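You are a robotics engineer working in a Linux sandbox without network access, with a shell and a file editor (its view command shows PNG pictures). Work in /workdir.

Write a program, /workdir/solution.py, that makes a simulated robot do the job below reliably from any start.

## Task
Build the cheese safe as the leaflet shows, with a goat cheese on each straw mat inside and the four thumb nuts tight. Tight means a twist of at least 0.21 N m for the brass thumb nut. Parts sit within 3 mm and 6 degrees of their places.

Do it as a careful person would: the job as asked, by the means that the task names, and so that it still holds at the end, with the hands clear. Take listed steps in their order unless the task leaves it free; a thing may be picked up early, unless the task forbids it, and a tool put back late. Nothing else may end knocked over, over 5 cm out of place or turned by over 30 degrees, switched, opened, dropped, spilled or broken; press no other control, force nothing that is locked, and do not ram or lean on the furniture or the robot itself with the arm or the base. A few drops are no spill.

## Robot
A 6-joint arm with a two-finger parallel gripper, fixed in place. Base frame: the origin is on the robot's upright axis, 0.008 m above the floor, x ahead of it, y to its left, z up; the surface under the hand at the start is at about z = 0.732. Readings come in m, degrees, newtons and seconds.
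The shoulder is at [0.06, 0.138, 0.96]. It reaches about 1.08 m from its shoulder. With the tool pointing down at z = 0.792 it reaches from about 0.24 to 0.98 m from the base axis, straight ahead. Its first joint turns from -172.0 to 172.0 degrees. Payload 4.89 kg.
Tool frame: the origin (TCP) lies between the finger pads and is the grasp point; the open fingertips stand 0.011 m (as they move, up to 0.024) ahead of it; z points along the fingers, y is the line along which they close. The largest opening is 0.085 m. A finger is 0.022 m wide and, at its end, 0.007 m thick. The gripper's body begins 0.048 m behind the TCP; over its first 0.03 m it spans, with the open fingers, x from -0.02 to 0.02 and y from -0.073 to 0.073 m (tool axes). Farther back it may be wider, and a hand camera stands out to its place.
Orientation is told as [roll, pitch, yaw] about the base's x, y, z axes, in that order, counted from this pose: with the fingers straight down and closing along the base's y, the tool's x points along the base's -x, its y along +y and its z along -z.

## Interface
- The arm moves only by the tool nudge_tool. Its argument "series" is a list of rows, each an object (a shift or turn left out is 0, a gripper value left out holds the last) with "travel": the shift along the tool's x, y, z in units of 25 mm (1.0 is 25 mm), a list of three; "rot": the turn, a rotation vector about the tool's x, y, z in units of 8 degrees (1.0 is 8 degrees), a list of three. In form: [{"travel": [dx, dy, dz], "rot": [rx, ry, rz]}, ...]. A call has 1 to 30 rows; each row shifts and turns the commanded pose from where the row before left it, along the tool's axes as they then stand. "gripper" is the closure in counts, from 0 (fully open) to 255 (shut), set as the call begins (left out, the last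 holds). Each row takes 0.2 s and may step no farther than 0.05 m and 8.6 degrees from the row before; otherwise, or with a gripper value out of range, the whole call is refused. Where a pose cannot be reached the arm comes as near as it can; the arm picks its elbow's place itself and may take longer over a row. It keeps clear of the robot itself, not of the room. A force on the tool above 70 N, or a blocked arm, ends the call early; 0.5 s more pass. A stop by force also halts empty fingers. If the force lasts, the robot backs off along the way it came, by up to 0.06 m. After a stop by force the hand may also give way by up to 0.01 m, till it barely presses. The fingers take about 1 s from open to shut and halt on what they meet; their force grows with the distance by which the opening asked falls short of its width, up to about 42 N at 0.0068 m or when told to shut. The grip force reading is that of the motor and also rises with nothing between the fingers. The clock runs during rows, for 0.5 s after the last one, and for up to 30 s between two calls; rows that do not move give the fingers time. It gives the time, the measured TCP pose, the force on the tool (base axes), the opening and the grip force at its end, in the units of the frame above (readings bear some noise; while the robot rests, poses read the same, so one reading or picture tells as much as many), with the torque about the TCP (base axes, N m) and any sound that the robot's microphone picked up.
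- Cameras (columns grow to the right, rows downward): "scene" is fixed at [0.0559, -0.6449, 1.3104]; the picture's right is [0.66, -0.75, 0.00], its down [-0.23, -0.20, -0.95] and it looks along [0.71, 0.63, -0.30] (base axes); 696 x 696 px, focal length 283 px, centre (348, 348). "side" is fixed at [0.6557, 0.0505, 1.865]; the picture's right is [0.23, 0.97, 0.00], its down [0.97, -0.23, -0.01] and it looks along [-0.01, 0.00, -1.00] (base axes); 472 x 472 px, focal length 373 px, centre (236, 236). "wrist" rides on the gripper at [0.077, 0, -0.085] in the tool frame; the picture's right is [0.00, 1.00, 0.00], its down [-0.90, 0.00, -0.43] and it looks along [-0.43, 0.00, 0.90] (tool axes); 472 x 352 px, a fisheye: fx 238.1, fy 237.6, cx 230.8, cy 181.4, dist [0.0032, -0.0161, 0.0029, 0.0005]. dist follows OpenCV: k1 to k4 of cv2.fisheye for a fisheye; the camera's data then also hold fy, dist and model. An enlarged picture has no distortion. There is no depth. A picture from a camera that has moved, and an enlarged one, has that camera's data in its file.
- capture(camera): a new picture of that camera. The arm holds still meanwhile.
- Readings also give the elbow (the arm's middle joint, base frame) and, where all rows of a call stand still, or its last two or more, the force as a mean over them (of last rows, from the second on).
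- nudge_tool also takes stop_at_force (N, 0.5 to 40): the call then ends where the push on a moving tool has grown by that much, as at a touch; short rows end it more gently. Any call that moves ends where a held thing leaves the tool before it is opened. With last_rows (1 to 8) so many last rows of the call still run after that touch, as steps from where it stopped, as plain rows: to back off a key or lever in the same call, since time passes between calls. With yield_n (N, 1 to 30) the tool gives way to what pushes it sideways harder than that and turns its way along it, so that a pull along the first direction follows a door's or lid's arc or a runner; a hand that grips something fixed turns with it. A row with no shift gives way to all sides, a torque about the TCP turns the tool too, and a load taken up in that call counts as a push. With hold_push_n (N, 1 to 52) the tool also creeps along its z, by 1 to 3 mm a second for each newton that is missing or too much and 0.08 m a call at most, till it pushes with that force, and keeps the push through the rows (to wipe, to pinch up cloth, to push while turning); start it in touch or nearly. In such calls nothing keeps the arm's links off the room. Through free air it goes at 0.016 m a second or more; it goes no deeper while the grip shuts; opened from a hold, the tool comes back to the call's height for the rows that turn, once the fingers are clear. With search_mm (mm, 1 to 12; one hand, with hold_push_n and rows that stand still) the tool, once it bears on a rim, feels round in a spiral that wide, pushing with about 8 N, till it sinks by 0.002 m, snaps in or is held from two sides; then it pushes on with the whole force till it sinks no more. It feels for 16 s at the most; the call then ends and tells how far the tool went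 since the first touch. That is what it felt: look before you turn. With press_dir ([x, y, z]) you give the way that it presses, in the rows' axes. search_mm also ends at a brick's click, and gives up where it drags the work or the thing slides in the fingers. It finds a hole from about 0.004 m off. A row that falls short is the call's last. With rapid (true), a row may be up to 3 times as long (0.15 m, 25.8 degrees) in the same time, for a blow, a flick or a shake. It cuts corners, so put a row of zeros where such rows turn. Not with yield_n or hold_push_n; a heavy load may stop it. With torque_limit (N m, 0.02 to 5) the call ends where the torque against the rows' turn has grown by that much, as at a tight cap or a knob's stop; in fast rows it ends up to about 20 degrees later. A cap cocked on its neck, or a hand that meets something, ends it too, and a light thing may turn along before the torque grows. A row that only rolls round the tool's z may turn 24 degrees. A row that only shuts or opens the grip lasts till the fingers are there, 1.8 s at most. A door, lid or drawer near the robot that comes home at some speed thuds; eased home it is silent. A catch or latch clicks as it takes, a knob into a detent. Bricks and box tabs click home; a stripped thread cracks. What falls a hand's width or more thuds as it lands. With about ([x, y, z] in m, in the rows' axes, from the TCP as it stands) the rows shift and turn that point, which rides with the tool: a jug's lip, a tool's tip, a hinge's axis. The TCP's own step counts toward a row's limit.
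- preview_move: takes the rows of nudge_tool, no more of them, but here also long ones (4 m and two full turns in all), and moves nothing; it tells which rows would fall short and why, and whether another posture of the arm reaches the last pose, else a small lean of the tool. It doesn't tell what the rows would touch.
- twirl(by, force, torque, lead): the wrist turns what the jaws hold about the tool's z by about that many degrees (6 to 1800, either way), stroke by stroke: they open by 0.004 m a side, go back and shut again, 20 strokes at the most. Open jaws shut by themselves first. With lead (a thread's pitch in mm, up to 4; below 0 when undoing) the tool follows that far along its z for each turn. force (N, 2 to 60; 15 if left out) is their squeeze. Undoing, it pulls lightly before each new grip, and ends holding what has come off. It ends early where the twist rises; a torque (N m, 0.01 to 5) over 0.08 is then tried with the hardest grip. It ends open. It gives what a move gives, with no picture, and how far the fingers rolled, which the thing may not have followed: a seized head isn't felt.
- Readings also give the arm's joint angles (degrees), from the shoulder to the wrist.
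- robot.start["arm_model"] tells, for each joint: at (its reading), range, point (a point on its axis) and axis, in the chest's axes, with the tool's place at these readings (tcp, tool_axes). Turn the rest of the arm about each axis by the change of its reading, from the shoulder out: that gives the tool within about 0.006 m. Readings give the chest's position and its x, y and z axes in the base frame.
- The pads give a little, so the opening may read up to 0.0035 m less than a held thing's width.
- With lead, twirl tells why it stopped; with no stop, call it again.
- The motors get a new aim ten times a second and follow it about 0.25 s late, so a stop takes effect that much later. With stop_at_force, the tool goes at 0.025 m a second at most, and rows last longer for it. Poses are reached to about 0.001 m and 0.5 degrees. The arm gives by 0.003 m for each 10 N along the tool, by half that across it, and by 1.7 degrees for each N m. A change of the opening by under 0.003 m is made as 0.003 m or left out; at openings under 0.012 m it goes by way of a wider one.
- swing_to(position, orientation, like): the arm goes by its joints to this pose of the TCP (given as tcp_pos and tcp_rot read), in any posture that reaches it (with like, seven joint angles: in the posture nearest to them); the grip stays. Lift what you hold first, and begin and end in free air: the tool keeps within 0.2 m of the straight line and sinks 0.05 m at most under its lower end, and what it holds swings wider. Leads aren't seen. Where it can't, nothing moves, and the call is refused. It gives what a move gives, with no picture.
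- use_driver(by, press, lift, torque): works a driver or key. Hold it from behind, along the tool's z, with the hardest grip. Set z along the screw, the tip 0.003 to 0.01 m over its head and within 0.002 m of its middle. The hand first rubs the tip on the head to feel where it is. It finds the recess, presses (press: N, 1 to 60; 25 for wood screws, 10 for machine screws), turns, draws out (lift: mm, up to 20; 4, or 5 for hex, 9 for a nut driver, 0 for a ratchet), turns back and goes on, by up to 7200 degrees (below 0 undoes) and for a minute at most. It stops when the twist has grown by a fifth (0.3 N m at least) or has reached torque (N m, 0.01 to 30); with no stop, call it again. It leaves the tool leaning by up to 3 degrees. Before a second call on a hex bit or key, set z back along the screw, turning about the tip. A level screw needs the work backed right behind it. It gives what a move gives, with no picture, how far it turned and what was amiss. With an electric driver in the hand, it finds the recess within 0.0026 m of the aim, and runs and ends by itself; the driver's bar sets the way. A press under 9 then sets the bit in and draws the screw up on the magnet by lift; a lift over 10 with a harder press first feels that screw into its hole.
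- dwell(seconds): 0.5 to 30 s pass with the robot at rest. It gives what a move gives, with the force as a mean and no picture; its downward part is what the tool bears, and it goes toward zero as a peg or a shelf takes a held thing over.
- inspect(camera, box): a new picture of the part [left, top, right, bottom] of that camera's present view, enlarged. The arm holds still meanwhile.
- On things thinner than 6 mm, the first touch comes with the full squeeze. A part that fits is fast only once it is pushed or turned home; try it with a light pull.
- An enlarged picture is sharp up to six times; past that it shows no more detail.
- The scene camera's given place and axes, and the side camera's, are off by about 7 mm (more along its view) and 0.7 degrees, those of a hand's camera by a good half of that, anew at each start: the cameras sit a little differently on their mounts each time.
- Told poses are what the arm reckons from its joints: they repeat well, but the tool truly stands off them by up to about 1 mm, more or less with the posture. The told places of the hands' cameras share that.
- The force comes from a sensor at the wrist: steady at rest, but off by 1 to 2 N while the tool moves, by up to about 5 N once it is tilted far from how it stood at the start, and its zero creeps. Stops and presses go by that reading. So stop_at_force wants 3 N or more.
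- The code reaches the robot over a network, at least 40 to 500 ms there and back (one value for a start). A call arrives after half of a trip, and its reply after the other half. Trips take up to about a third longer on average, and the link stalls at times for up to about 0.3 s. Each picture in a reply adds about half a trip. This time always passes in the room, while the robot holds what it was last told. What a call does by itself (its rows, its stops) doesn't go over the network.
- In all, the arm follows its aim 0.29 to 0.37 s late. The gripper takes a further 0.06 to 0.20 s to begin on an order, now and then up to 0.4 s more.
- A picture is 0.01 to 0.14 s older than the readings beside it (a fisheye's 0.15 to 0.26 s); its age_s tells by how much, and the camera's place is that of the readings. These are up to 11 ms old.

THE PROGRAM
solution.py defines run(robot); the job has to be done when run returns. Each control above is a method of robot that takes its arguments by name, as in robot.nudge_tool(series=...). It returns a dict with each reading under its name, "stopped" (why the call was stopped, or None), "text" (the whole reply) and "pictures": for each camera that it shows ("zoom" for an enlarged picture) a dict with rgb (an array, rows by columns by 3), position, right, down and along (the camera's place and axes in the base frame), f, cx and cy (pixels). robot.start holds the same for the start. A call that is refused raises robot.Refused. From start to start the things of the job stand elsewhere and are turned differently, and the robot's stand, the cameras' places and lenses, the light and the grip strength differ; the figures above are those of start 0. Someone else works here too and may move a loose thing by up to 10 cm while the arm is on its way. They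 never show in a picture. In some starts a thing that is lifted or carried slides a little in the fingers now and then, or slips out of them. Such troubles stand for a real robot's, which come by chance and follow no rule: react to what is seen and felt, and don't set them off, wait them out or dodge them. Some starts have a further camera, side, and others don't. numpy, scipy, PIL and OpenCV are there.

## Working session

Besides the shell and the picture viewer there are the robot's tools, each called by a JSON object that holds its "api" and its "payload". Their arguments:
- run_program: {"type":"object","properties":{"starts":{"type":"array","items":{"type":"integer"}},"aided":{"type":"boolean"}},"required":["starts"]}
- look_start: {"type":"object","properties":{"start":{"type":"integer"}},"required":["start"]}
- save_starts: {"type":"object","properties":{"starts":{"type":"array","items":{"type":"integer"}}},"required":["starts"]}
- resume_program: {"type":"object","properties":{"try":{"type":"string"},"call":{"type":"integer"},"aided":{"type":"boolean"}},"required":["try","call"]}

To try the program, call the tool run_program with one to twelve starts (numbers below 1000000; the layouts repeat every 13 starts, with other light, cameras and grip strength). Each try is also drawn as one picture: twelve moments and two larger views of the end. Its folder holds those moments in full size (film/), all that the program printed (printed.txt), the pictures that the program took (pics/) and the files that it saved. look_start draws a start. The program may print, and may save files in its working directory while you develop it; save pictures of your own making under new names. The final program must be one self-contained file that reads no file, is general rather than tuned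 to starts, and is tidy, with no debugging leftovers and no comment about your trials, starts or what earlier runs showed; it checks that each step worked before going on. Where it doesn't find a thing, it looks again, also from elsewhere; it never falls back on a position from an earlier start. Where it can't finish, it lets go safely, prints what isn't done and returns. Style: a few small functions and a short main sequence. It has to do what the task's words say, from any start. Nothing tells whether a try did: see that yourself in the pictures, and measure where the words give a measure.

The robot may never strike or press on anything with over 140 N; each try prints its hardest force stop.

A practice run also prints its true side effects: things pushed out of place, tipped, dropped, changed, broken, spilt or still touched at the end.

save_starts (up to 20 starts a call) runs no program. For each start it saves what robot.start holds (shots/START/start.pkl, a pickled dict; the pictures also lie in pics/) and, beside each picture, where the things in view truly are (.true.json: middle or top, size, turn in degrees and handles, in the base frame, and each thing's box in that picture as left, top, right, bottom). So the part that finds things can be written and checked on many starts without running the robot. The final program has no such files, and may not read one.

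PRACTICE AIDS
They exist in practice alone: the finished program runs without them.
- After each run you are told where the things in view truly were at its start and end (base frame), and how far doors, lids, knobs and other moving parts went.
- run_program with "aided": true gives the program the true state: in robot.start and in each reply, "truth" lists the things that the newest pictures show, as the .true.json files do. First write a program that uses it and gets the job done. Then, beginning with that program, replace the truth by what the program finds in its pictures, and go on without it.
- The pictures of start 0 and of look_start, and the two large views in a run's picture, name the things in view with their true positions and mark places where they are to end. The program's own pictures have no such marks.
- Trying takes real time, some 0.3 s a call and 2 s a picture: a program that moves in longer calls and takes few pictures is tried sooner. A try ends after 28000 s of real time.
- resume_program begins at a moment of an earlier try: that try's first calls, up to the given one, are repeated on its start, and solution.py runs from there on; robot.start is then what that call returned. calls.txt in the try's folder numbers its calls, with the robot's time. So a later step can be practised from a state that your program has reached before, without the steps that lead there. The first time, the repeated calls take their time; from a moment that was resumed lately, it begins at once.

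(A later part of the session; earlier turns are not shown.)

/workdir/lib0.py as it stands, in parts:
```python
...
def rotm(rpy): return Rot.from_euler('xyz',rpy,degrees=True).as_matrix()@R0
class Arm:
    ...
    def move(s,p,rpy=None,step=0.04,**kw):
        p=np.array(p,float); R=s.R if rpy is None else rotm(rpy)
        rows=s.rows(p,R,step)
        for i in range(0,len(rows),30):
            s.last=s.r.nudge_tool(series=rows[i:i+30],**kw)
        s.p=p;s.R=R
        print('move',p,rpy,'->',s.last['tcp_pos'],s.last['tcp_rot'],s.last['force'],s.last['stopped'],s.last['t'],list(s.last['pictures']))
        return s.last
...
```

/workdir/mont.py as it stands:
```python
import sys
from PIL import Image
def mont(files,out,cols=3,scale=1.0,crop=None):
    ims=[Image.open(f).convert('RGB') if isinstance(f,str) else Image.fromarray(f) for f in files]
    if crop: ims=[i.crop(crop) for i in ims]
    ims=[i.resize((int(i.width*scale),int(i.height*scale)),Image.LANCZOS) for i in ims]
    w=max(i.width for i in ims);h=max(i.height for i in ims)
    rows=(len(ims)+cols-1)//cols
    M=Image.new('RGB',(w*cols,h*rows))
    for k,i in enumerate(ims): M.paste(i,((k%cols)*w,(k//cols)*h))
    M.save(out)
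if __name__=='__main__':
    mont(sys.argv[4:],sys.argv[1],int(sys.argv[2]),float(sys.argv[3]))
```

View /workdir/pics/a.png

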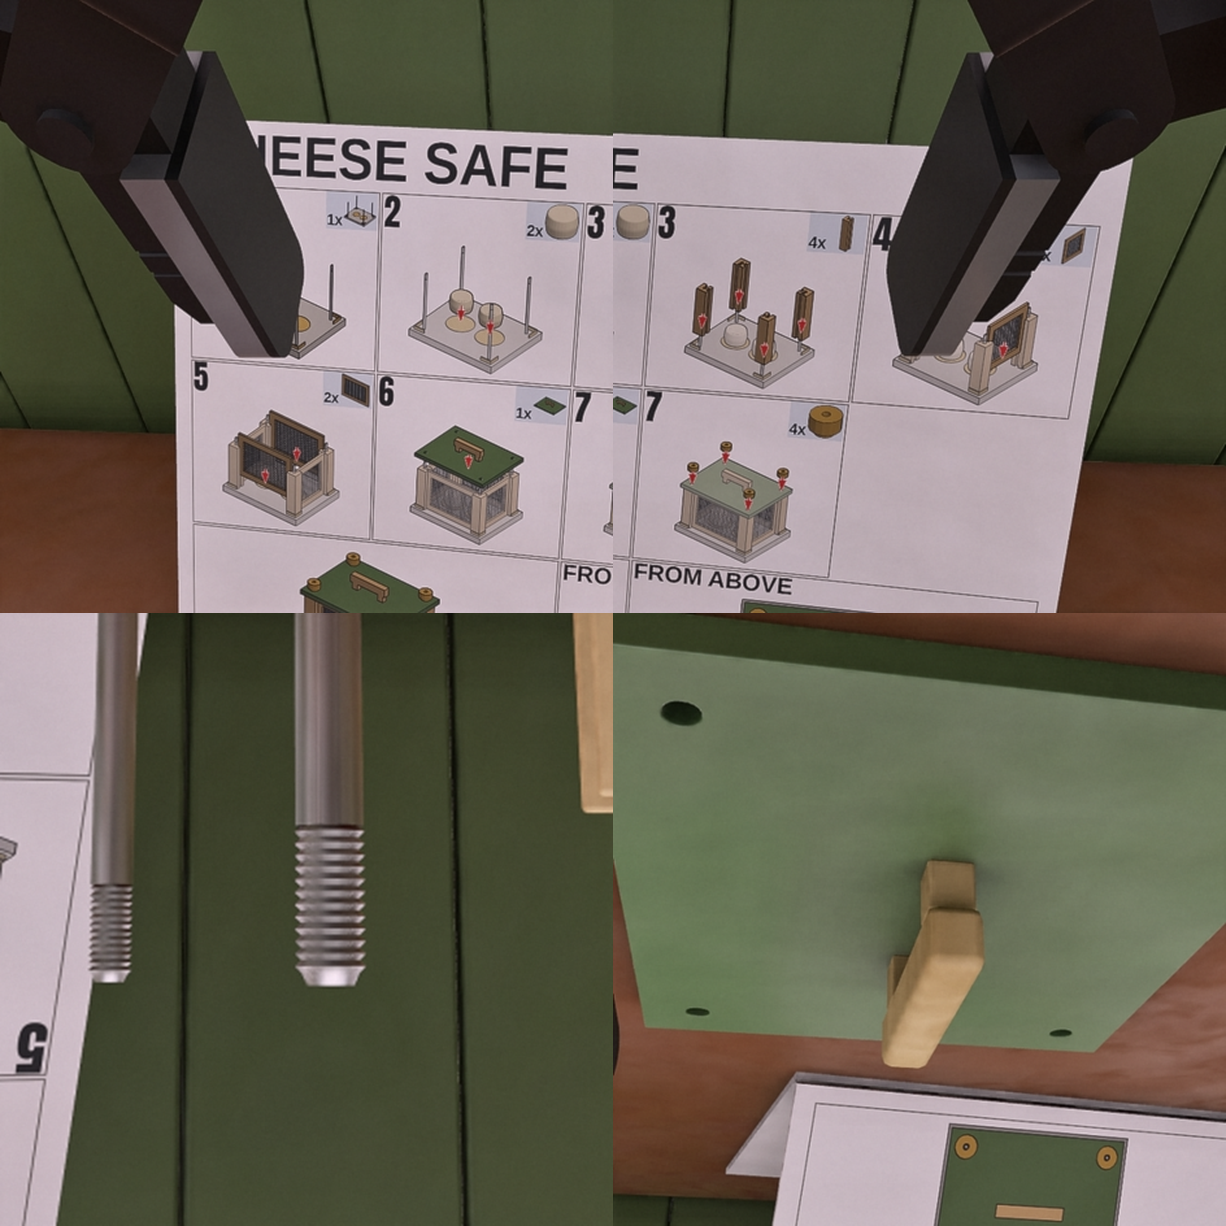

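```bash
cd /workdir; cat lib0.py > solution.py; cat >> solution.py <<'E'
def run(robot):
    a=Arm(robot)
    T=[t for t in robot.start['truth'] if t['name']=='cheese safe base'][0]
    c=np.array(T['centre']); c[2]=T['foot_top_z'][0]+0.014
    log=[]
    cam=np.array([0.0777,-0.0015,-0.0842])
    look=np.array([-np.sin(np.radians(10)),0,np.cos(np.radians(10))])
    views=[(0,0,y,0.33) for y in (0,-45,-90,-135,0,45,90,135)]+[(25,0,90,.33),(-25,0,90,.33),(0,25,0,.33),(0,-25,0,.33),(25,0,0,.33),(-25,0,0,.33),(0,-45,0,.36),(0,0,0,.45),(0,0,0,.27)]
    a.move(a.p+[0,0,0.03])
    for r,p,y,d in views:
        R=rotm([r,p,y])
        pos=c-R@(look*d+cam)
        a.move(pos,[r,p,y])
        d=robot.dwell(seconds=0.5)
        z=robot.inspect(camera='wrist',box=[121,15,341,235])
        log.append((d['tcp_pos'],d['tcp_rot'],d['joint angles'],z['pictures']['zoom']))
    print(z.keys())
    pickle.dump(log,open('log.pkl','wb'))
E
sed -i "s/^        print('move'.*$//" solution.py
```

```text
(no output)
```

{"api": "run_program", "payload": {"starts": [0,9], "aided": true}}

```text
start 0: the program ran to its end; ended at 66 s after 52 calls; force stops 0; side effects: none; picture: runs/005_start0/film.png
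truly, at the start (base frame, m): grooved post middle [0.694, 0.184, 0.783], turned -77.0 degrees; grooved post middle [0.644, 0.23, 0.783], turned 15.0 degrees; grooved post middle [0.799, 0.265, 0.783], turned 162.0 degrees; grooved post middle [0.674, 0.327, 0.783], turned 65.0 degrees; short mesh panel middle [0.853, 0.19, 0.79], turned -87.0 degrees; short mesh panel middle [0.893, 0.192, 0.79], turned -87.0 degrees; long mesh panel middle [0.932, 0.194, 0.79], turned -87.0 degrees; long mesh panel middle [0.971, 0.196, 0.79], turned -87.0 degrees; round goat cheese middle [0.657, -0.241, 0.754], turned 119.0 degrees; round goat cheese middle [0.531, -0.236, 0.746], turned -97.0 degrees; cheese safe roof middle [0.834, -0.308, 0.75], turned 170.0 degrees; brass thumb nut middle [0.515, -0.056, 0.739], turned 79.0 degrees; brass thumb nut middle [0.597, 0.088, 0.739], turned 79.0 degrees; brass thumb nut middle [0.952, -0.068, 0.739], turned 68.0 degrees; brass thumb nut middle [0.959, 0.062, 0.739], turned -148.0 degrees; cheese safe base middle [0.793, -0.016, 0.8], turned -103.0 degrees
truly, at the end (base frame, m): grooved post middle [0.694, 0.184, 0.783], turned -77.0 degrees; grooved post middle [0.644, 0.23, 0.783], turned 15.0 degrees; grooved post middle [0.799, 0.265, 0.783], turned 162.0 degrees; grooved post middle [0.674, 0.327, 0.783], turned 65.0 degrees; short mesh panel middle [0.853, 0.19, 0.79], turned -87.0 degrees; short mesh panel middle [0.893, 0.192, 0.79], turned -87.0 degrees; long mesh panel middle [0.932, 0.194, 0.79], turned -87.0 degrees; long mesh panel middle [0.971, 0.196, 0.79], turned -87.0 degrees; round goat cheese middle [0.657, -0.241, 0.754], turned 119.0 degrees; round goat cheese middle [0.531, -0.236, 0.746], turned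 -97.0 degrees; cheese safe roof middle [0.834, -0.308, 0.75], turned 170.0 degrees; brass thumb nut middle [0.515, -0.056, 0.739], turned 79.0 degrees; brass thumb nut middle [0.597, 0.088, 0.739], turned 79.0 degrees; brass thumb nut middle [0.952, -0.068, 0.739], turned 68.0 degrees; brass thumb nut middle [0.959, 0.062, 0.739], turned -148.0 degrees; cheese safe base middle [0.793, -0.016, 0.8], turned -103.0 degrees
dict_keys(['stopped', 'text', '1.60 times; it has an f, cx and cy of its own', 'truth', 'pictures'])

start 9: the program ran to its end; ended at 71 s after 52 calls; force stops 0; side effects: none; picture: runs/005_start9/film.png
truly, at the start (base frame, m): grooved post middle [0.524, 0.418, 0.793], turned -90.0 degrees; grooved post middle [0.417, 0.445, 0.793], turned -16.0 degrees; grooved post middle [0.423, 0.507, 0.793], turned 172.0 degrees; grooved post middle [0.427, 0.563, 0.793], turned 77.0 degrees; short mesh panel middle [0.577, 0.522, 0.8], turned -76.0 degrees; short mesh panel middle [0.617, 0.532, 0.8], turned -76.0 degrees; long mesh panel middle [0.657, 0.542, 0.8], turned -76.0 degrees; long mesh panel middle [0.698, 0.553, 0.8], turned -76.0 degrees; round goat cheese middle [0.387, 0.042, 0.754], turned 29.0 degrees; round goat cheese middle [0.481, 0.089, 0.758], turned -104.0 degrees; cheese safe roof middle [0.741, -0.06, 0.758], turned -142.0 degrees; brass thumb nut middle [0.469, 0.18, 0.747], turned -50.0 degrees; brass thumb nut middle [0.411, 0.184, 0.747], turned 83.0 degrees; brass thumb nut middle [0.753, 0.143, 0.747], turned -39.0 degrees; brass thumb nut middle [0.43, 0.356, 0.747], turned 124.0 degrees; cheese safe base middle [0.614, 0.253, 0.811], turned -91.0 degrees
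truly, at the end (base frame, m): grooved post middle [0.524, 0.418, 0.793], turned -90.0 degrees; grooved post middle [0.417, 0.445, 0.793], turned -16.0 degrees; grooved post middle [0.423, 0.507, 0.793], turned 172.0 degrees; grooved post middle [0.427, 0.563, 0.793], turned 77.0 degrees; short mesh panel middle [0.577, 0.522, 0.8], turned -76.0 degrees; short mesh panel middle [0.617, 0.532, 0.8], turned -76.0 degrees; long mesh panel middle [0.657, 0.542, 0.8], turned -76.0 degrees; long mesh panel middle [0.698, 0.553, 0.8], turned -76.0 degrees; round goat cheese middle [0.387, 0.042, 0.754], turned 29.0 degrees; round goat cheese middle [0.481, 0.089, 0.758], turned -104.0 degrees; cheese safe roof middle [0.741, -0.06, 0.758], turned -142.0 degrees; brass thumb nut middle [0.469, 0.18, 0.747], turned -50.0 degrees; brass thumb nut middle [0.411, 0.184, 0.747], turned 83.0 degrees; brass thumb nut middle [0.753, 0.143, 0.747], turned -39.0 degrees; brass thumb nut middle [0.43, 0.356, 0.747], turned 124.0 degrees; cheese safe base middle [0.614, 0.253, 0.811], turned -91.0 degrees
dict_keys(['stopped', 'text', '1.60 times; it has an f, cx and cy of its own', 'truth', 'pictures'])
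```

```bash
cd /workdir; ls runs runs/*4_start0; python3 mont.py pics/a.png 6 0.6 runs/*4_start0/pics/*zoom.png
```

```text
runs:
002_start0
003_start0
005_start0
005_start9ls: cannot access 'runs/*4_start0': No such file or directory
Traceback (most recent call last):
  File "/workdir/mont.py", line 13, in <module>
    mont(sys.argv[4:],sys.argv[1],int(sys.argv[2]),float(sys.argv[3]))
    ~~~~^^^^^^^^^^^^^^^^^^^^^^^^^^^^^^^^^^^^^^^^^^^^^^^^^^^^^^^^^^^^^^
  File "/workdir/mont.py", line 4, in mont
    ims=[Image.open(f).convert('RGB') if isinstance(f,str) else Image.fromarray(f) for f in files]
         ~~~~~~~~~~^^^
FileNotFoundError: [Errno 2] No such file or directory: 'runs/*4_start0/pics/*zoom.png'
```

```bash
cd /workdir; ls runs/005_start0; python3 mont.py pics/a.png 6 0.6 runs/005_start9/pics/*zoom.png
```

```text
calls.txt
film
film.png
log.pkl
pics
printed.txt
solution.py
```

View /workdir/pics/a.png

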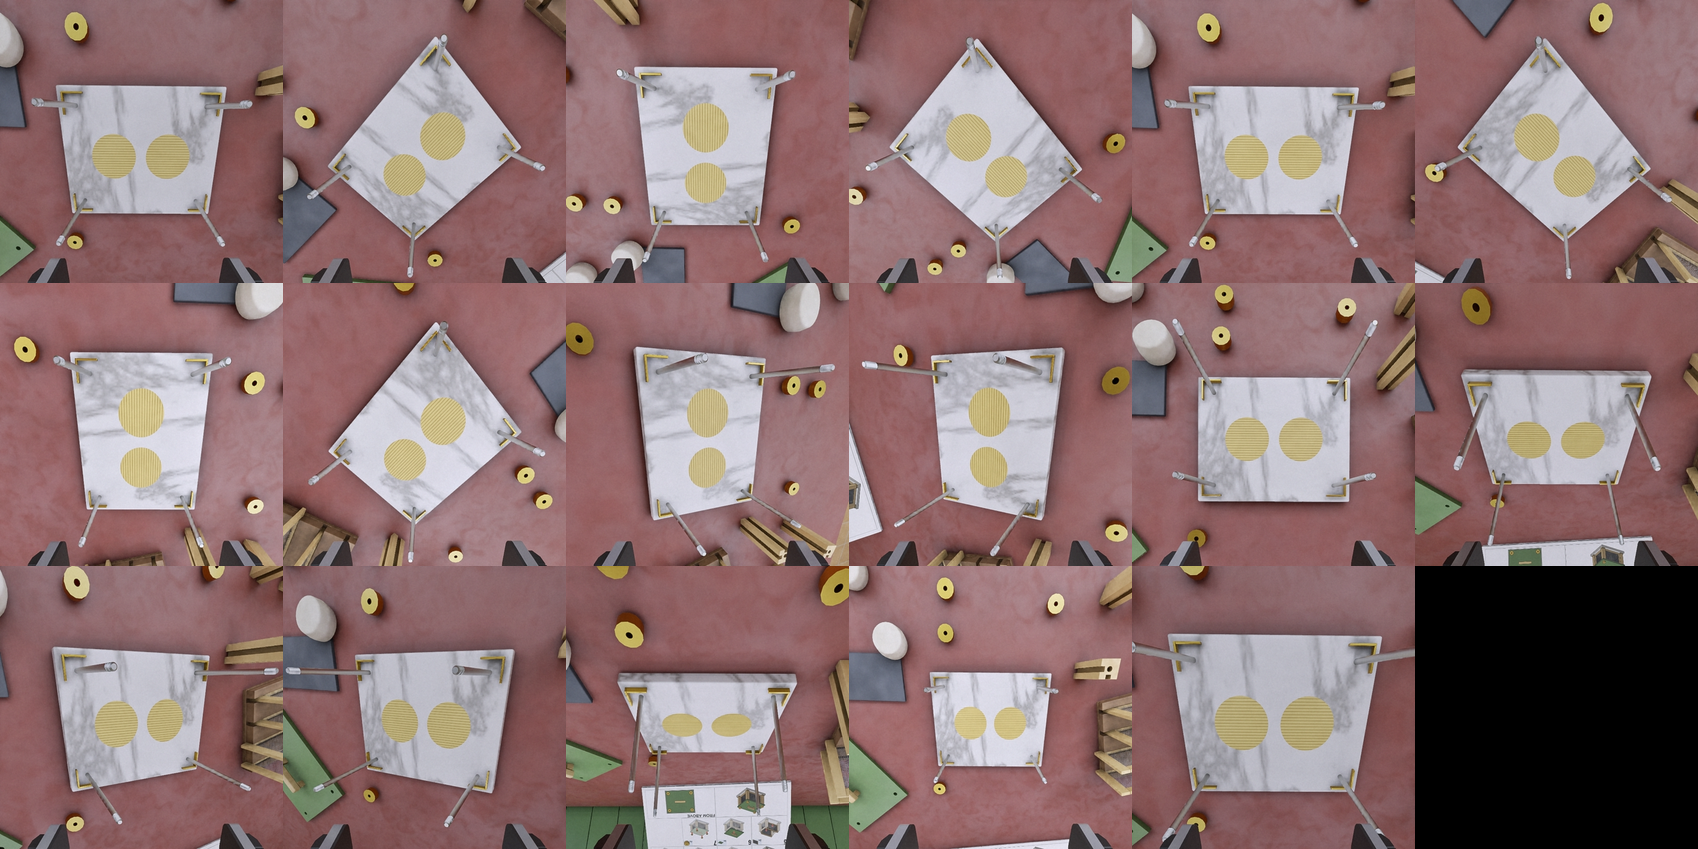

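```bash
cd /workdir; cat > ba0.py <<'E'
import pickle,sys,numpy as np,cv2
from scipy.optimize import least_squares
from scipy.spatial.transform import Rotation as Rot
from scipy import ndimage as ndi
np.set_printoptions(precision=3,suppress=True,linewidth=160)
def pose(c,h):
    R=np.c_[c['right'],c['down'],c['along']]
    U,_,V=np.linalg.svd(R);R=U@V
    return c['position']+R@h[:3], R@Rot.from_rotvec(h[3:6]).as_matrix()
def proj(c,h,P):
    o,R=pose(c,h); q=(P-o)@R
    return q[:,:2]/q[:,2:]*c['f']*(1+h[6])+[c['cx']-.5,c['cy']-.5]
def back(c,h,uv,z):
    o,R=pose(c,h); d=np.c_[(uv-[c['cx']-.5,c['cy']-.5])/c['f']/(1+h[6]),np.ones(len(uv))]@R.T
    return o+d*((z-o[2])/d[:,2:])
for run,cen,yaw,z0,s in (('005_start0',[0.793,-0.016],-103,0.745,.935),('005_start9',[.614,.253],-91,0.753,.99)):
    log=pickle.load(open(f'runs/{run}/log.pkl','rb'))
    obs=[]
    for k,(p,r,j,c) in enumerate(log):
        im=c['rgb'].astype(np.float32)
        y=(im[...,1]-im[...,2])/(im[...,1]+im[...,2]+10)
        m=(y>0.12).astype(np.uint8)
        n,l,st,ce=cv2.connectedComponentsWithStats(m)
        for sg in(-1,1):
            P=np.array([[cen[0]+sg*0.035*np.cos(np.radians(yaw)),cen[1]+sg*0.035*np.sin(np.radians(yaw)),z0]])
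            u,v=proj(c,np.zeros(7),P)[0]
            i=l[int(v),int(u)]
            ct=max(cv2.findContours((l==i).astype(np.uint8),0,1)[0],key=len)[:,0].astype(float)[::3]
            d=ct-ce[i];d/=np.linalg.norm(d,axis=1)[:,None]
            t=np.arange(-3,3.01,.25)
            pts=ct[:,None]+d[:,None]*t[None,:,None]
            pr=ndi.map_coordinates(im[...,2],[pts[...,1],pts[...,0]],order=3)
            g=np.clip(np.gradient(pr,axis=1),0,None)**2
            e=ct+d*((g*t).sum(1)/g.sum(1))[:,None]
            obs.append((k,sg,e))
    def res(x,sel,usef):
        h=np.r_[x[:6],x[6]*usef];out=[]
        for k,sg,e in obs:
            if k not in sel: continue
            B=back(log[k][3],h,e,x[9])
            C=x[7:9]+sg*x[11]*np.array([np.cos(x[10]),np.sin(x[10])])
            out.append(np.linalg.norm(B[:,:2]-C,axis=1)-x[12])
        return np.r_[np.concatenate(out)*1e3,x[:3]/0.004*.3,x[3:6]/0.007*.3,x[6]/0.01*.3]
    for sel,usef in((range(17),1),(range(17),0),(range(8),0),([0,2,6,10,11],0)):
        x0=np.r_[np.zeros(7),cen,z0,np.radians(yaw),0.035,0.028]
        r=least_squares(res,x0,args=(sel,usef),x_scale=1e-3);x=r.x
        print(run,sel,'t',x[:3]*1e3,'r',np.degrees(x[3:6]),'f%.4f'%x[6],'base',x[7:10]*1e3,'%.2f'%np.degrees(x[10]),x[11:]*1e3,'rms %.3f'%r.fun.std())
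        if usef==0 and len(sel)==17:
          h=np.r_[x[:6],x[6]*usef]
          for k in range(17):
            o=[]
            for kk,sg,e in obs:
                if kk==k:
                    B=back(log[k][3],h,e,x[9])[:,:2]-(x[7:9]+sg*x[11]*np.array([np.cos(x[10]),np.sin(x[10])]))
                    a=np.linalg.lstsq(np.c_[2*B,np.ones(len(B))],(B**2).sum(1),rcond=None)[0]
                    o+=[a[0],a[1],np.sqrt(a[2]+a[0]**2+a[1]**2)]
            print('   ',log[k][1],np.array(o)*1e3)
E
python3 ba0.py
```

```text
005_start0 range(0, 17) t [ 2.077 -3.641 11.334] r [ 0.741 -0.711  0.297] f0.0407 base [791.761 -15.978 747.305] -103.45 [32.187 25.763] rms 1.631
005_start0 range(0, 17) t [ 2.404 -5.656 19.59 ] r [ 0.233 -0.794  0.267] f0.0000 base [791.744 -15.906 747.442] -103.42 [32.459 25.974] rms 1.637
    [0.1, 0.2, -0.1] [ 0.546  0.716 26.197  0.315  0.505 26.258]
    [-0.1, 0.2, -44.8] [ 0.315  0.341 26.221 -0.003  0.033 26.218]
    [-0.1, 0.1, -89.9] [ 0.14  -0.141 26.32  -0.169 -0.444 26.206]
    [-0.1, 0.0, -135.1] [-0.185  0.084 26.257 -0.444 -0.113 26.21 ]
    [0.1, 0.2, 0.0] [ 0.615  0.934 26.236  0.409  0.581 26.315]
    [0.0, 0.0, 44.8] [-0.071  0.834 26.15  -0.236  0.68  26.249]
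    [0.0, -0.1, 90.0] [-0.165  1.113 26.186 -0.418  0.914 26.285]
    [-0.1, -0.3, 134.8] [-0.713  0.786 26.242 -0.984  0.481 26.191]
    [18.1, -2.0, 102.1] [-0.12   0.218 26.155 -0.326 -0.012 26.224]
    [-31.9, -1.9, 102.1] [-0.473 -0.162 26.157  0.472 -1.402 24.32 ]
    [1.4, 16.1, 16.1] [ 0.423 -0.586 26.163  0.261 -0.653 26.218]
    [1.7, -33.5, 14.4] [-0.485 -0.904 25.957 -1.461  2.989 23.838]
    [26.3, -8.7, 15.5] [ 0.547 -0.824 26.03   0.338 -0.738 26.165]
    [-23.5, -8.8, 15.5] [-0.382 -0.659 26.104 -0.592 -0.862 26.17 ]
    [2.3, -53.7, 13.8] [ 0.361 -0.5   26.27  -1.017  3.066 24.018]
    [1.4, -8.7, 15.4] [-0.131 -0.269 26.674 -0.604 -1.729 26.657]
    [1.3, -8.7, 15.4] [-0.009 -1.333 25.637  0.162 -0.12  25.721]
005_start0 range(0, 8) t [-0.614 29.54  28.592] r [-0.154 -0.007 -0.084] f-0.0000 base [792.661 -16.01  958.76 ] -102.98 [10.601  8.53 ] rms 0.232
005_start0 [0, 2, 6, 10, 11] t [ 0.389 -9.822 28.56 ] r [ 0.053 -1.109  2.926] f0.0000 base [791.743 -15.705 746.511] -106.55 [31.382 25.247] rms 1.424
005_start9 range(0, 17) t [-1.519 -1.449  0.109] r [0.142 0.344 0.264] f0.0107 base [612.936 253.497 756.266] -90.63 [36.228 29.086] rms 0.436
005_start9 range(0, 17) t [-1.516 -1.491  0.089] r [-0.015  0.344  0.267] f0.0000 base [612.92  253.512 756.316] -90.63 [36.572 29.359] rms 0.437
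    [-0.1, 0.0, 0.1] [-0.077 -0.031 29.383  0.014 -0.029 29.387]
    [0.0, -0.1, -44.9] [-0.026  0.233 29.396 -0.002  0.143 29.269]
    [0.1, 0.0, -90.0] [-0.151  0.101 29.424 -0.131  0.057 29.356]
    [0.2, 0.1, -134.7] [ 0.219 -0.011 29.261  0.087  0.028 29.259]
    [0.0, 0.0, 0.1] [ 0.143 -0.117 29.452  0.097 -0.125 29.325]
    [0.0, 0.1, 45.1] [ 0.141 -0.136 29.291  0.13  -0.149 29.299]
    [0.0, 0.1, 90.0] [-0.012 -0.027 29.323 -0.024  0.073 29.413]
    [0.0, 0.0, 135.0] [-0.148  0.036 29.255 -0.121  0.13  29.306]
    [25.0, 0.0, 90.2] [ 0.011  0.264 29.247 -0.102  0.228 29.492]
    [-24.9, 0.1, 90.2] [-0.145 -0.373 29.337 -0.048 -0.329 29.424]
    [-0.2, 24.8, 0.0] [ 0.121  0.025 29.413  0.119 -0.016 29.416]
    [0.0, -25.2, 0.1] [-0.186  0.022 29.397 -0.226  0.047 29.368]
    [25.1, 0.0, 0.1] [-0.151  0.005 29.353 -0.034 -0.026 29.392]
    [-25.0, 0.0, 0.1] [ 0.24  -0.006 29.459  0.19  -0.013 29.328]
    [0.2, -45.1, 0.0] [ 0.073  0.237 29.534  0.267  0.01  29.444]
    [-0.1, 0.0, 0.2] [-0.007  0.188 29.43  -0.105 -0.321 29.367]
    [-0.1, 0.0, 0.1] [-0.092 -0.176 29.307 -0.027  0.181 29.255]
005_start9 range(0, 8) t [-0.229 29.62  16.78 ] r [-1.001  0.303 -0.253] f-0.0000 base [613.503 253.124 958.955] -90.17 [13.277 10.651] rms 0.289
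005_start9 [0, 2, 6, 10, 11] t [ -1.689 -13.248  37.86 ] r [-0.286  0.552 -0.203] f-0.0000 base [612.989 253.41  755.613] -90.09 [32.208 25.888] rms 0.361
```

```bash
cd /workdir; python3 - <<'E'
s=open('ba0.py').read()
s=s.replace("out.append(np.linalg.norm(B[:,:2]-C,axis=1)-x[12])","d=np.linalg.norm(B[:,:2]-C,axis=1);Q=np.c_[C+(B[:,:2]-C)/d[:,None]*x[12],B[:,2]];out.append(np.sign(d-x[12])*np.linalg.norm(proj(log[k][3],h,Q)-e,axis=1)/1e3)")
s=s.replace("x_scale=1e-3)","x_scale=1e-3,loss='cauchy',f_scale=.5)").replace("r.fun.std()","np.median(abs(r.fun))*1.48")
open('ba0.py','w').write(s)
E
python3 ba0.py
```

```text
Traceback (most recent call last):
  File "/workdir/ba0.py", line 47, in <module>
    print(run,sel,'t',x[:3]*1e3,'r',np.degrees(x[3:6]),'f%.4f'%x[6],'base',x[7:10]*1e3,'%.2f'%np.degrees(x[10]),x[11:]*1e3,'rms %.3f'%np.median(abs(r.fun))*1.48)
                                                                                                                           ~~~~~~~~~~~~~~~~~~~~~~~~~~~~~~~~^~~~~
TypeError: can't multiply sequence by non-int of type 'float'
```

```bash
cd /workdir; sed -i 's/np.median(abs(r.fun))\*1.48/(np.median(abs(r.fun))*1.48)/' ba0.py; python3 ba0.py
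```

```text
005_start0 range(0, 17) t [ 0.986 -1.047 -4.157] r [-0.145 -0.425 -0.204] f-0.0102 base [791.465 -15.475 747.931] -102.94 [35.418 28.527] rms 0.447
005_start0 range(0, 17) t [ 0.933 -0.475 -6.372] r [-0.005 -0.41  -0.208] f0.0000 base [791.469 -15.495 747.887] -102.94 [35.348 28.469] rms 0.450
    [0.1, 0.2, -0.1] [ 0.165 -0.007 28.43   0.074  0.03  28.465]
    [-0.1, 0.2, -44.8] [-0.101  0.05  28.437 -0.241 -0.011 28.434]
    [-0.1, 0.1, -89.9] [-0.005 -0.1   28.526 -0.135 -0.19  28.433]
    [-0.1, 0.0, -135.1] [ 0.103  0.093 28.456 -0.021  0.107 28.45 ]
    [0.1, 0.2, 0.0] [ 0.214  0.209 28.467  0.155  0.106 28.521]
    [0.0, 0.0, 44.8] [-0.204 -0.154 28.386 -0.225 -0.098 28.449]
    [0.0, -0.1, 90.0] [ 0.118  0.106 28.421  0.045  0.106 28.497]
    [-0.1, -0.3, 134.8] [-0.092  0.019 28.463 -0.18  -0.043 28.407]
    [18.1, -2.0, 102.1] [ 0.196  0.108 28.464  0.182 -0.017 28.483]
    [-31.9, -1.9, 102.1] [-0.075 -0.184 28.363  1.297 -1.291 26.401]
    [1.4, 16.1, 16.1] [ 0.071  0.028 28.494  0.011 -0.009 28.49 ]
    [1.7, -33.5, 14.4] [-0.383 -0.158 28.264 -1.274  4.208 25.976]
    [26.3, -8.7, 15.5] [ 0.614  0.302 28.389  0.282  0.272 28.476]
    [-23.5, -8.8, 15.5] [-0.428 -0.265 28.383 -0.445 -0.428 28.449]
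    [2.3, -53.7, 13.8] [ 0.361 -0.093 28.444 -0.463  4.573 26.107]
    [1.4, -8.7, 15.4] [-0.13  -0.059 28.376 -0.161 -0.005 28.337]
    [1.3, -8.7, 15.4] [ 0.033  0.027 28.472 -0.007  0.042 28.53 ]
005_start0 range(0, 8) t [  0.068  -0.741 -66.437] r [-0.255 -0.316  0.045] f0.0000 base [790.851 -15.207 672.293] -103.13 [49.418 39.801] rms 0.430
005_start0 [0, 2, 6, 10, 11] t [ 0.25  -1.668 -7.317] r [-0.22  -0.396  0.217] f0.0000 base [791.471 -15.457 747.649] -103.36 [35.46  28.565] rms 0.413
005_start9 range(0, 17) t [-1.656 -0.347 -5.006] r [-0.191  0.408  0.113] f-0.0098 base [612.883 253.558 756.378] -90.38 [37.499 30.146] rms 0.503
005_start9 range(0, 17) t [-1.644 -0.286 -5.172] r [-0.049  0.404  0.111] f-0.0000 base [612.899 253.542 756.333] -90.38 [37.195 29.904] rms 0.502
    [-0.1, 0.0, 0.1] [-0.045 -0.086 29.869 -0.05  -0.045 29.875]
    [0.0, -0.1, -44.9] [-0.001  0.193 29.88  -0.073  0.136 29.757]
    [0.1, 0.0, -90.0] [-0.11   0.08  29.909 -0.191  0.067 29.846]
    [0.2, 0.1, -134.7] [ 0.265 -0.034 29.745  0.028  0.042 29.745]
    [0.0, 0.0, 0.1] [ 0.189 -0.156 29.939  0.044 -0.127 29.813]
    [0.0, 0.1, 45.1] [ 0.199 -0.185 29.779  0.084 -0.163 29.784]
    [0.0, 0.1, 90.0] [ 0.052 -0.062 29.813 -0.061  0.068 29.899]
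    [0.0, 0.0, 135.0] [-0.074 -0.002 29.743 -0.142  0.126 29.789]
    [25.0, 0.0, 90.2] [ 0.045  0.247 29.744 -0.146  0.222 29.973]
    [-24.9, 0.1, 90.2] [-0.057 -0.428 29.819 -0.038 -0.337 29.915]
    [-0.2, 24.8, 0.0] [ 0.129  0.004 29.904  0.034 -0.005 29.896]
    [0.0, -25.2, 0.1] [-0.165 -0.036 29.88  -0.258  0.029 29.869]
    [25.1, 0.0, 0.1] [-0.107 -0.024 29.84  -0.125 -0.006 29.882]
    [-25.0, 0.0, 0.1] [ 0.289 -0.075 29.946  0.139 -0.057 29.816]
    [0.2, -45.1, 0.0] [ 0.113  0.136 29.981  0.378  0.04  29.927]
    [-0.1, 0.0, 0.2] [ 0.099  0.021 29.788 -0.094 -0.135 29.725]
    [-0.1, 0.0, 0.1] [-0.072 -0.075 29.903 -0.107  0.05  29.853]
005_start9 range(0, 8) t [-0.224 -6.517 -5.472] r [-0.297  0.183  0.015] f-0.0000 base [612.847 253.602 730.961] -90.36 [39.86  32.038] rms 0.531
005_start9 [0, 2, 6, 10, 11] t [-0.965 -3.139 -1.697] r [-0.363  0.374 -0.184] f0.0000 base [612.868 253.573 755.988] -90.09 [36.777 29.602] rms 0.437
```

```bash
cd /workdir; cat lib0.py > solution.py; cat >> solution.py <<'E'
def run(robot):
    a=Arm(robot)
    TT=robot.start['truth']
    T=[t for t in TT if t['name']=='cheese safe base'][0]
    c=np.array(T['centre']); c[2]=T['foot_top_z'][0]+0.016
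    z0=T['foot_top_z'][0]
    log=[]
    cam=np.array([0.0777,-0.0015,-0.0842])
    def view(tag,P,rpy,d,ang=10,half=110,side=0,up=True):
        R=rotm(rpy)
        look=np.array([-np.sin(np.radians(ang)),np.tan(np.radians(side)),np.cos(np.radians(ang))])
        pos=np.array(P)-R@(look*d+cam)
        if up:
            a.move(np.r_[a.p[:2],max(a.p[2],0.97)]); a.move(np.r_[pos[:2],max(pos[2],0.97)],rpy)
        a.move(pos,rpy)
        dd=robot.dwell(seconds=0.5)
        v=181+238*np.radians(ang-25.5);u=231+238*np.radians(side)
        z=robot.inspect(camera='wrist',box=[int(max(0,u-half)),int(max(0,v-half)),int(min(472,u+half)),int(v+half)])
        log.append((tag,dd['tcp_pos'],dd['tcp_rot'],dd['joint angles'],z['pictures']['zoom']))
        print(tag,np.round(pos,4),rpy,dd['tcp_pos'],dd['tcp_rot'],dd['joint angles'])
    for r,p,y,d,s in [(0,0,0,.33,0),(0,0,0,.3,25),(0,0,0,.3,-25),(0,0,-90,.3,20),(0,0,-90,.3,-20),(0,0,90,.3,20),(0,0,90,.3,-20),(0,25,0,.3,0),(0,-30,0,.33,0),(25,0,0,.33,0),(-25,0,0,.33,0),(0,0,0,.27,0)]:
        view('cal',c,[r,p,y],d,side=s,up=False)
    w=robot.capture(camera='wrist')['pictures']['wrist']
    zs=[robot.inspect(camera='wrist',box=b)['pictures']['zoom'] for b in ([121,15,341,235],[160,100,240,180],[280,40,360,120],[0,0,472,352])]
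    pickle.dump((w,zs),open('conv.pkl','wb'))
    view('corner',c+[-0.065,-0.085,0],[0,0,0],0.25,ang=8,half=40)
    view('rodside',c+[-0.065,-0.085,0.055],[0,-50,0],0.22,ang=20,half=85)
    view('rodside',c+[-0.065,-0.085,0.12],[0,-50,0],0.18,ang=25,half=40,up=False)
    view('rodside',c+[-0.065,-0.085,0.0],[0,-45,0],0.2,ang=15,half=40,up=False)
    P=[0.417,0.445,0.847]
    view('post',P,[0,0,0],0.13,ang=0,half=45);view('post',P,[0,0,0],0.15,ang=30,half=45,up=False)
    view('post',np.array(P)-[0,0,.05],[0,-40,0],0.22,ang=20,half=75,up=False)
    P=[0.577,0.522,0.854]
    view('panel',P,[0,0,14],0.15,ang=0,half=100)
    view('panel',[0.637,0.537,0.8],[0,0,104],0.22,ang=5,half=110)
    view('panel',[0.60,0.53,0.8],[0,-35,-30],0.27,ang=20,half=90)
    P=[0.43,0.356,0.75]
    view('nut',P,[0,0,45],0.14,ang=0,half=40);view('nut',P,[0,-45,45],0.17,ang=25,half=40)
    P=[0.387,0.042,0.76]
    view('cheese',P,[0,0,0],0.15,ang=0,half=60);view('cheese',P,[0,-45,70],0.19,ang=22,half=50)
    P=[0.741,-0.06,0.75]
    view('roof',P,[0,0,-52],0.25,ang=5,half=110);view('roof',P,[0,0,38],0.27,ang=10,half=110);view('roof',P,[0,-40,128],0.23,ang=20,half=110)
    pickle.dump(log,open('log.pkl','wb'))
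E
sed -i "s/^        print('move'.*$//" solution.py
```

```text
(no output)
```

{"api": "run_program", "payload": {"starts": [9], "aided": true}}

```text
start 9: the program ran to its end; ended at 166 s after 118 calls; force stops 0; side effects: none; picture: runs/006_start9/film.png
truly, at the start (base frame, m): grooved post middle [0.524, 0.418, 0.793], turned -90.0 degrees; grooved post middle [0.417, 0.445, 0.793], turned -16.0 degrees; grooved post middle [0.423, 0.507, 0.793], turned 172.0 degrees; grooved post middle [0.427, 0.563, 0.793], turned 77.0 degrees; short mesh panel middle [0.577, 0.522, 0.8], turned -76.0 degrees; short mesh panel middle [0.617, 0.532, 0.8], turned -76.0 degrees; long mesh panel middle [0.657, 0.542, 0.8], turned -76.0 degrees; long mesh panel middle [0.698, 0.553, 0.8], turned -76.0 degrees; round goat cheese middle [0.387, 0.042, 0.754], turned 29.0 degrees; round goat cheese middle [0.481, 0.089, 0.758], turned -104.0 degrees; cheese safe roof middle [0.741, -0.06, 0.758], turned -142.0 degrees; brass thumb nut middle [0.469, 0.18, 0.747], turned -50.0 degrees; brass thumb nut middle [0.411, 0.184, 0.747], turned 83.0 degrees; brass thumb nut middle [0.753, 0.143, 0.747], turned -39.0 degrees; brass thumb nut middle [0.43, 0.356, 0.747], turned 124.0 degrees; cheese safe base middle [0.614, 0.253, 0.811], turned -91.0 degrees
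truly, at the end (base frame, m): grooved post middle [0.524, 0.418, 0.793], turned -90.0 degrees; grooved post middle [0.417, 0.445, 0.793], turned -16.0 degrees; grooved post middle [0.423, 0.507, 0.793], turned 172.0 degrees; grooved post middle [0.427, 0.563, 0.793], turned 77.0 degrees; short mesh panel middle [0.577, 0.522, 0.8], turned -76.0 degrees; short mesh panel middle [0.617, 0.532, 0.8], turned -76.0 degrees; long mesh panel middle [0.657, 0.542, 0.8], turned -76.0 degrees; long mesh panel middle [0.698, 0.553, 0.8], turned -76.0 degrees; round goat cheese middle [0.387, 0.042, 0.754], turned 29.0 degrees; round goat cheese middle [0.481, 0.089, 0.758], turned -104.0 degrees; cheese safe roof middle [0.741, -0.06, 0.758], turned -142.0 degrees; brass thumb nut middle [0.469, 0.18, 0.747], turned -50.0 degrees; brass thumb nut middle [0.411, 0.184, 0.747], turned 83.0 degrees; brass thumb nut middle [0.753, 0.143, 0.747], turned -39.0 degrees; brass thumb nut middle [0.43, 0.356, 0.747], turned 124.0 degrees; cheese slate middle [0.534, 0.02, 0.742], turned -92.0 degrees
0, 0.1, 0.3] [-8.3, 14.9, 0.0, 100.9, 111.9, 65.3, -9.4]
cal [0.6344 0.3561 0.9716] [-25, 0, 0] [0.6351, 0.3546, 0.9711] [-25.0, -0.2, 0.2] [28.0, 35.0, 0.0, 69.3, 92.2, 112.1, 30.3]
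cal [0.6448 0.2545 0.9357] [0, 0, 0] [0.6453, 0.2551, 0.9356] [-0.1, -0.3, 0.1] [11.5, 23.7, 0.0, 92.3, 116.3, 90.1, 11.4]
corner [0.5919 0.1695 0.9174] [0, 0, 0] [0.5921, 0.1694, 0.917] [-0.1, -0.3, 0.1] [3.8, 15.2, 0.0, 107.5, 123.0, 90.1, 3.7]
rodside [0.4567 0.1695 0.8896] [0, -50, 0] [0.4577, 0.1692, 0.8888] [-0.1, -50.0, 0.4] [8.8, 20.0, 0.0, 156.3, 226.0, 96.6, 5.5]
rodside [0.4896 0.1695 0.926 ] [0, -50, 0] [0.4904, 0.169, 0.9253] [-0.1, -50.0, 0.4] [7.7, 10.8, 0.0, 151.2, 211.8, 95.8, 4.8]
rodside [0.4903 0.1695 0.8494] [0, -45, 0] [0.4912, 0.1691, 0.8487] [-0.2, -45.2, 0.4] [7.4, 26.6, 0.0, 150.8, 222.4, 95.2, 5.0]
post [0.4947 0.4465 0.8928] [0, 0, 0] [0.4957, 0.4462, 0.8922] [0.0, -0.2, -0.1] [33.3, 24.8, 0.0, 97.9, 122.9, 90.1, 33.4]
post [0.4197 0.4465 0.8927] [0, 0, 0] [0.4203, 0.4459, 0.8919] [0.0, -0.2, -0.1] [37.6, 19.0, 0.0, 106.7, 125.8, 90.1, 37.6]
post [0.3401 0.4465 0.8924] [0, -40, 0] [0.3404, 0.4456, 0.8912] [0.0, -40.1, 0.4] [57.5, 18.7, 0.0, 128.1, 171.3, 122.8, 49.8]
panel [0.652  0.5423 0.9198] [0, 0, 14] [0.6513, 0.5426, 0.9191] [-0.1, 0.0, 14.2] [33.0, 46.8, 0.0, 56.4, 103.2, 90.1, 18.7]
panel [0.6214 0.5934 0.935 ] [0, 0, 104] [0.6208, 0.5926, 0.9348] [-0.1, 0.2, 104.1] [37.2, 48.5, 0.0, 51.1, 99.6, 90.2, -66.9]
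panel [0.5062 0.5859 0.9305] [0, -35, -30] [0.506, 0.5851, 0.9298] [0.0, -35.2, -29.8] [53.0, 38.8, 0.0, 77.2, 121.1, 124.8, 81.3]
nut [0.4839 0.412  0.8058] [0, 0, 45] [0.4858, 0.4124, 0.8107] [1.6, -0.2, 44.9] [30.3, 28.5, 0.0, 107.1, 135.4, 88.4, -14.6]
nut [0.3969 0.3251 0.8035] [0, -45, 45] [0.3974, 0.324, 0.8029] [0.0, -45.0, 45.1] [16.3, 38.3, 0.0, 152.6, 232.0, 70.1, -21.2]
cheese [0.4647 0.0435 0.8258] [0, 0, 0] [0.4657, 0.0428, 0.8259] [-0.1, -0.1, 0.0] [-13.1, 6.8, 0.0, 136.4, 143.3, 90.0, -13.2]
cheese [ 0.3649 -0.0143  0.8296] [0, -45, 70] [0.3664, -0.0151, 0.8297] [-0.6, -44.9, 70.4] [-61.7, -3.6, 0.0, 150.4, 113.6, 58.0, -141.6]
roof [ 0.7766 -0.1031  0.9148] [0, 0, -52] [0.7781, -0.1039, 0.9161] [-0.1, -0.3, -51.9] [-18.8, 35.9, 0.0, 76.1, 112.1, 90.2, 33.0]
roof [ 0.7644 -0.0398  0.9317] [0, 0, 38] [0.765, -0.0401, 0.9329] [-0.2, -0.2, 38.1] [-14.2, 32.4, 0.0, 79.3, 112.0, 89.9, -52.3]
roof [ 0.7925 -0.1283  0.8504] [0, -40, 128] [0.7933, -0.1289, 0.8516] [-0.1, -39.7, 128.0] [-25.8, 65.0, 0.0, 31.1, 59.5, 73.5, -159.2]
```

```bash
cd /workdir; d=$(ls -d runs/* | tail -1); echo $d; python3 mont.py pics/a.png 4 1.0 $(ls $d/pics/*zoom.png | tail -17 | head -17)
```

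```text
runs/006_start9
```

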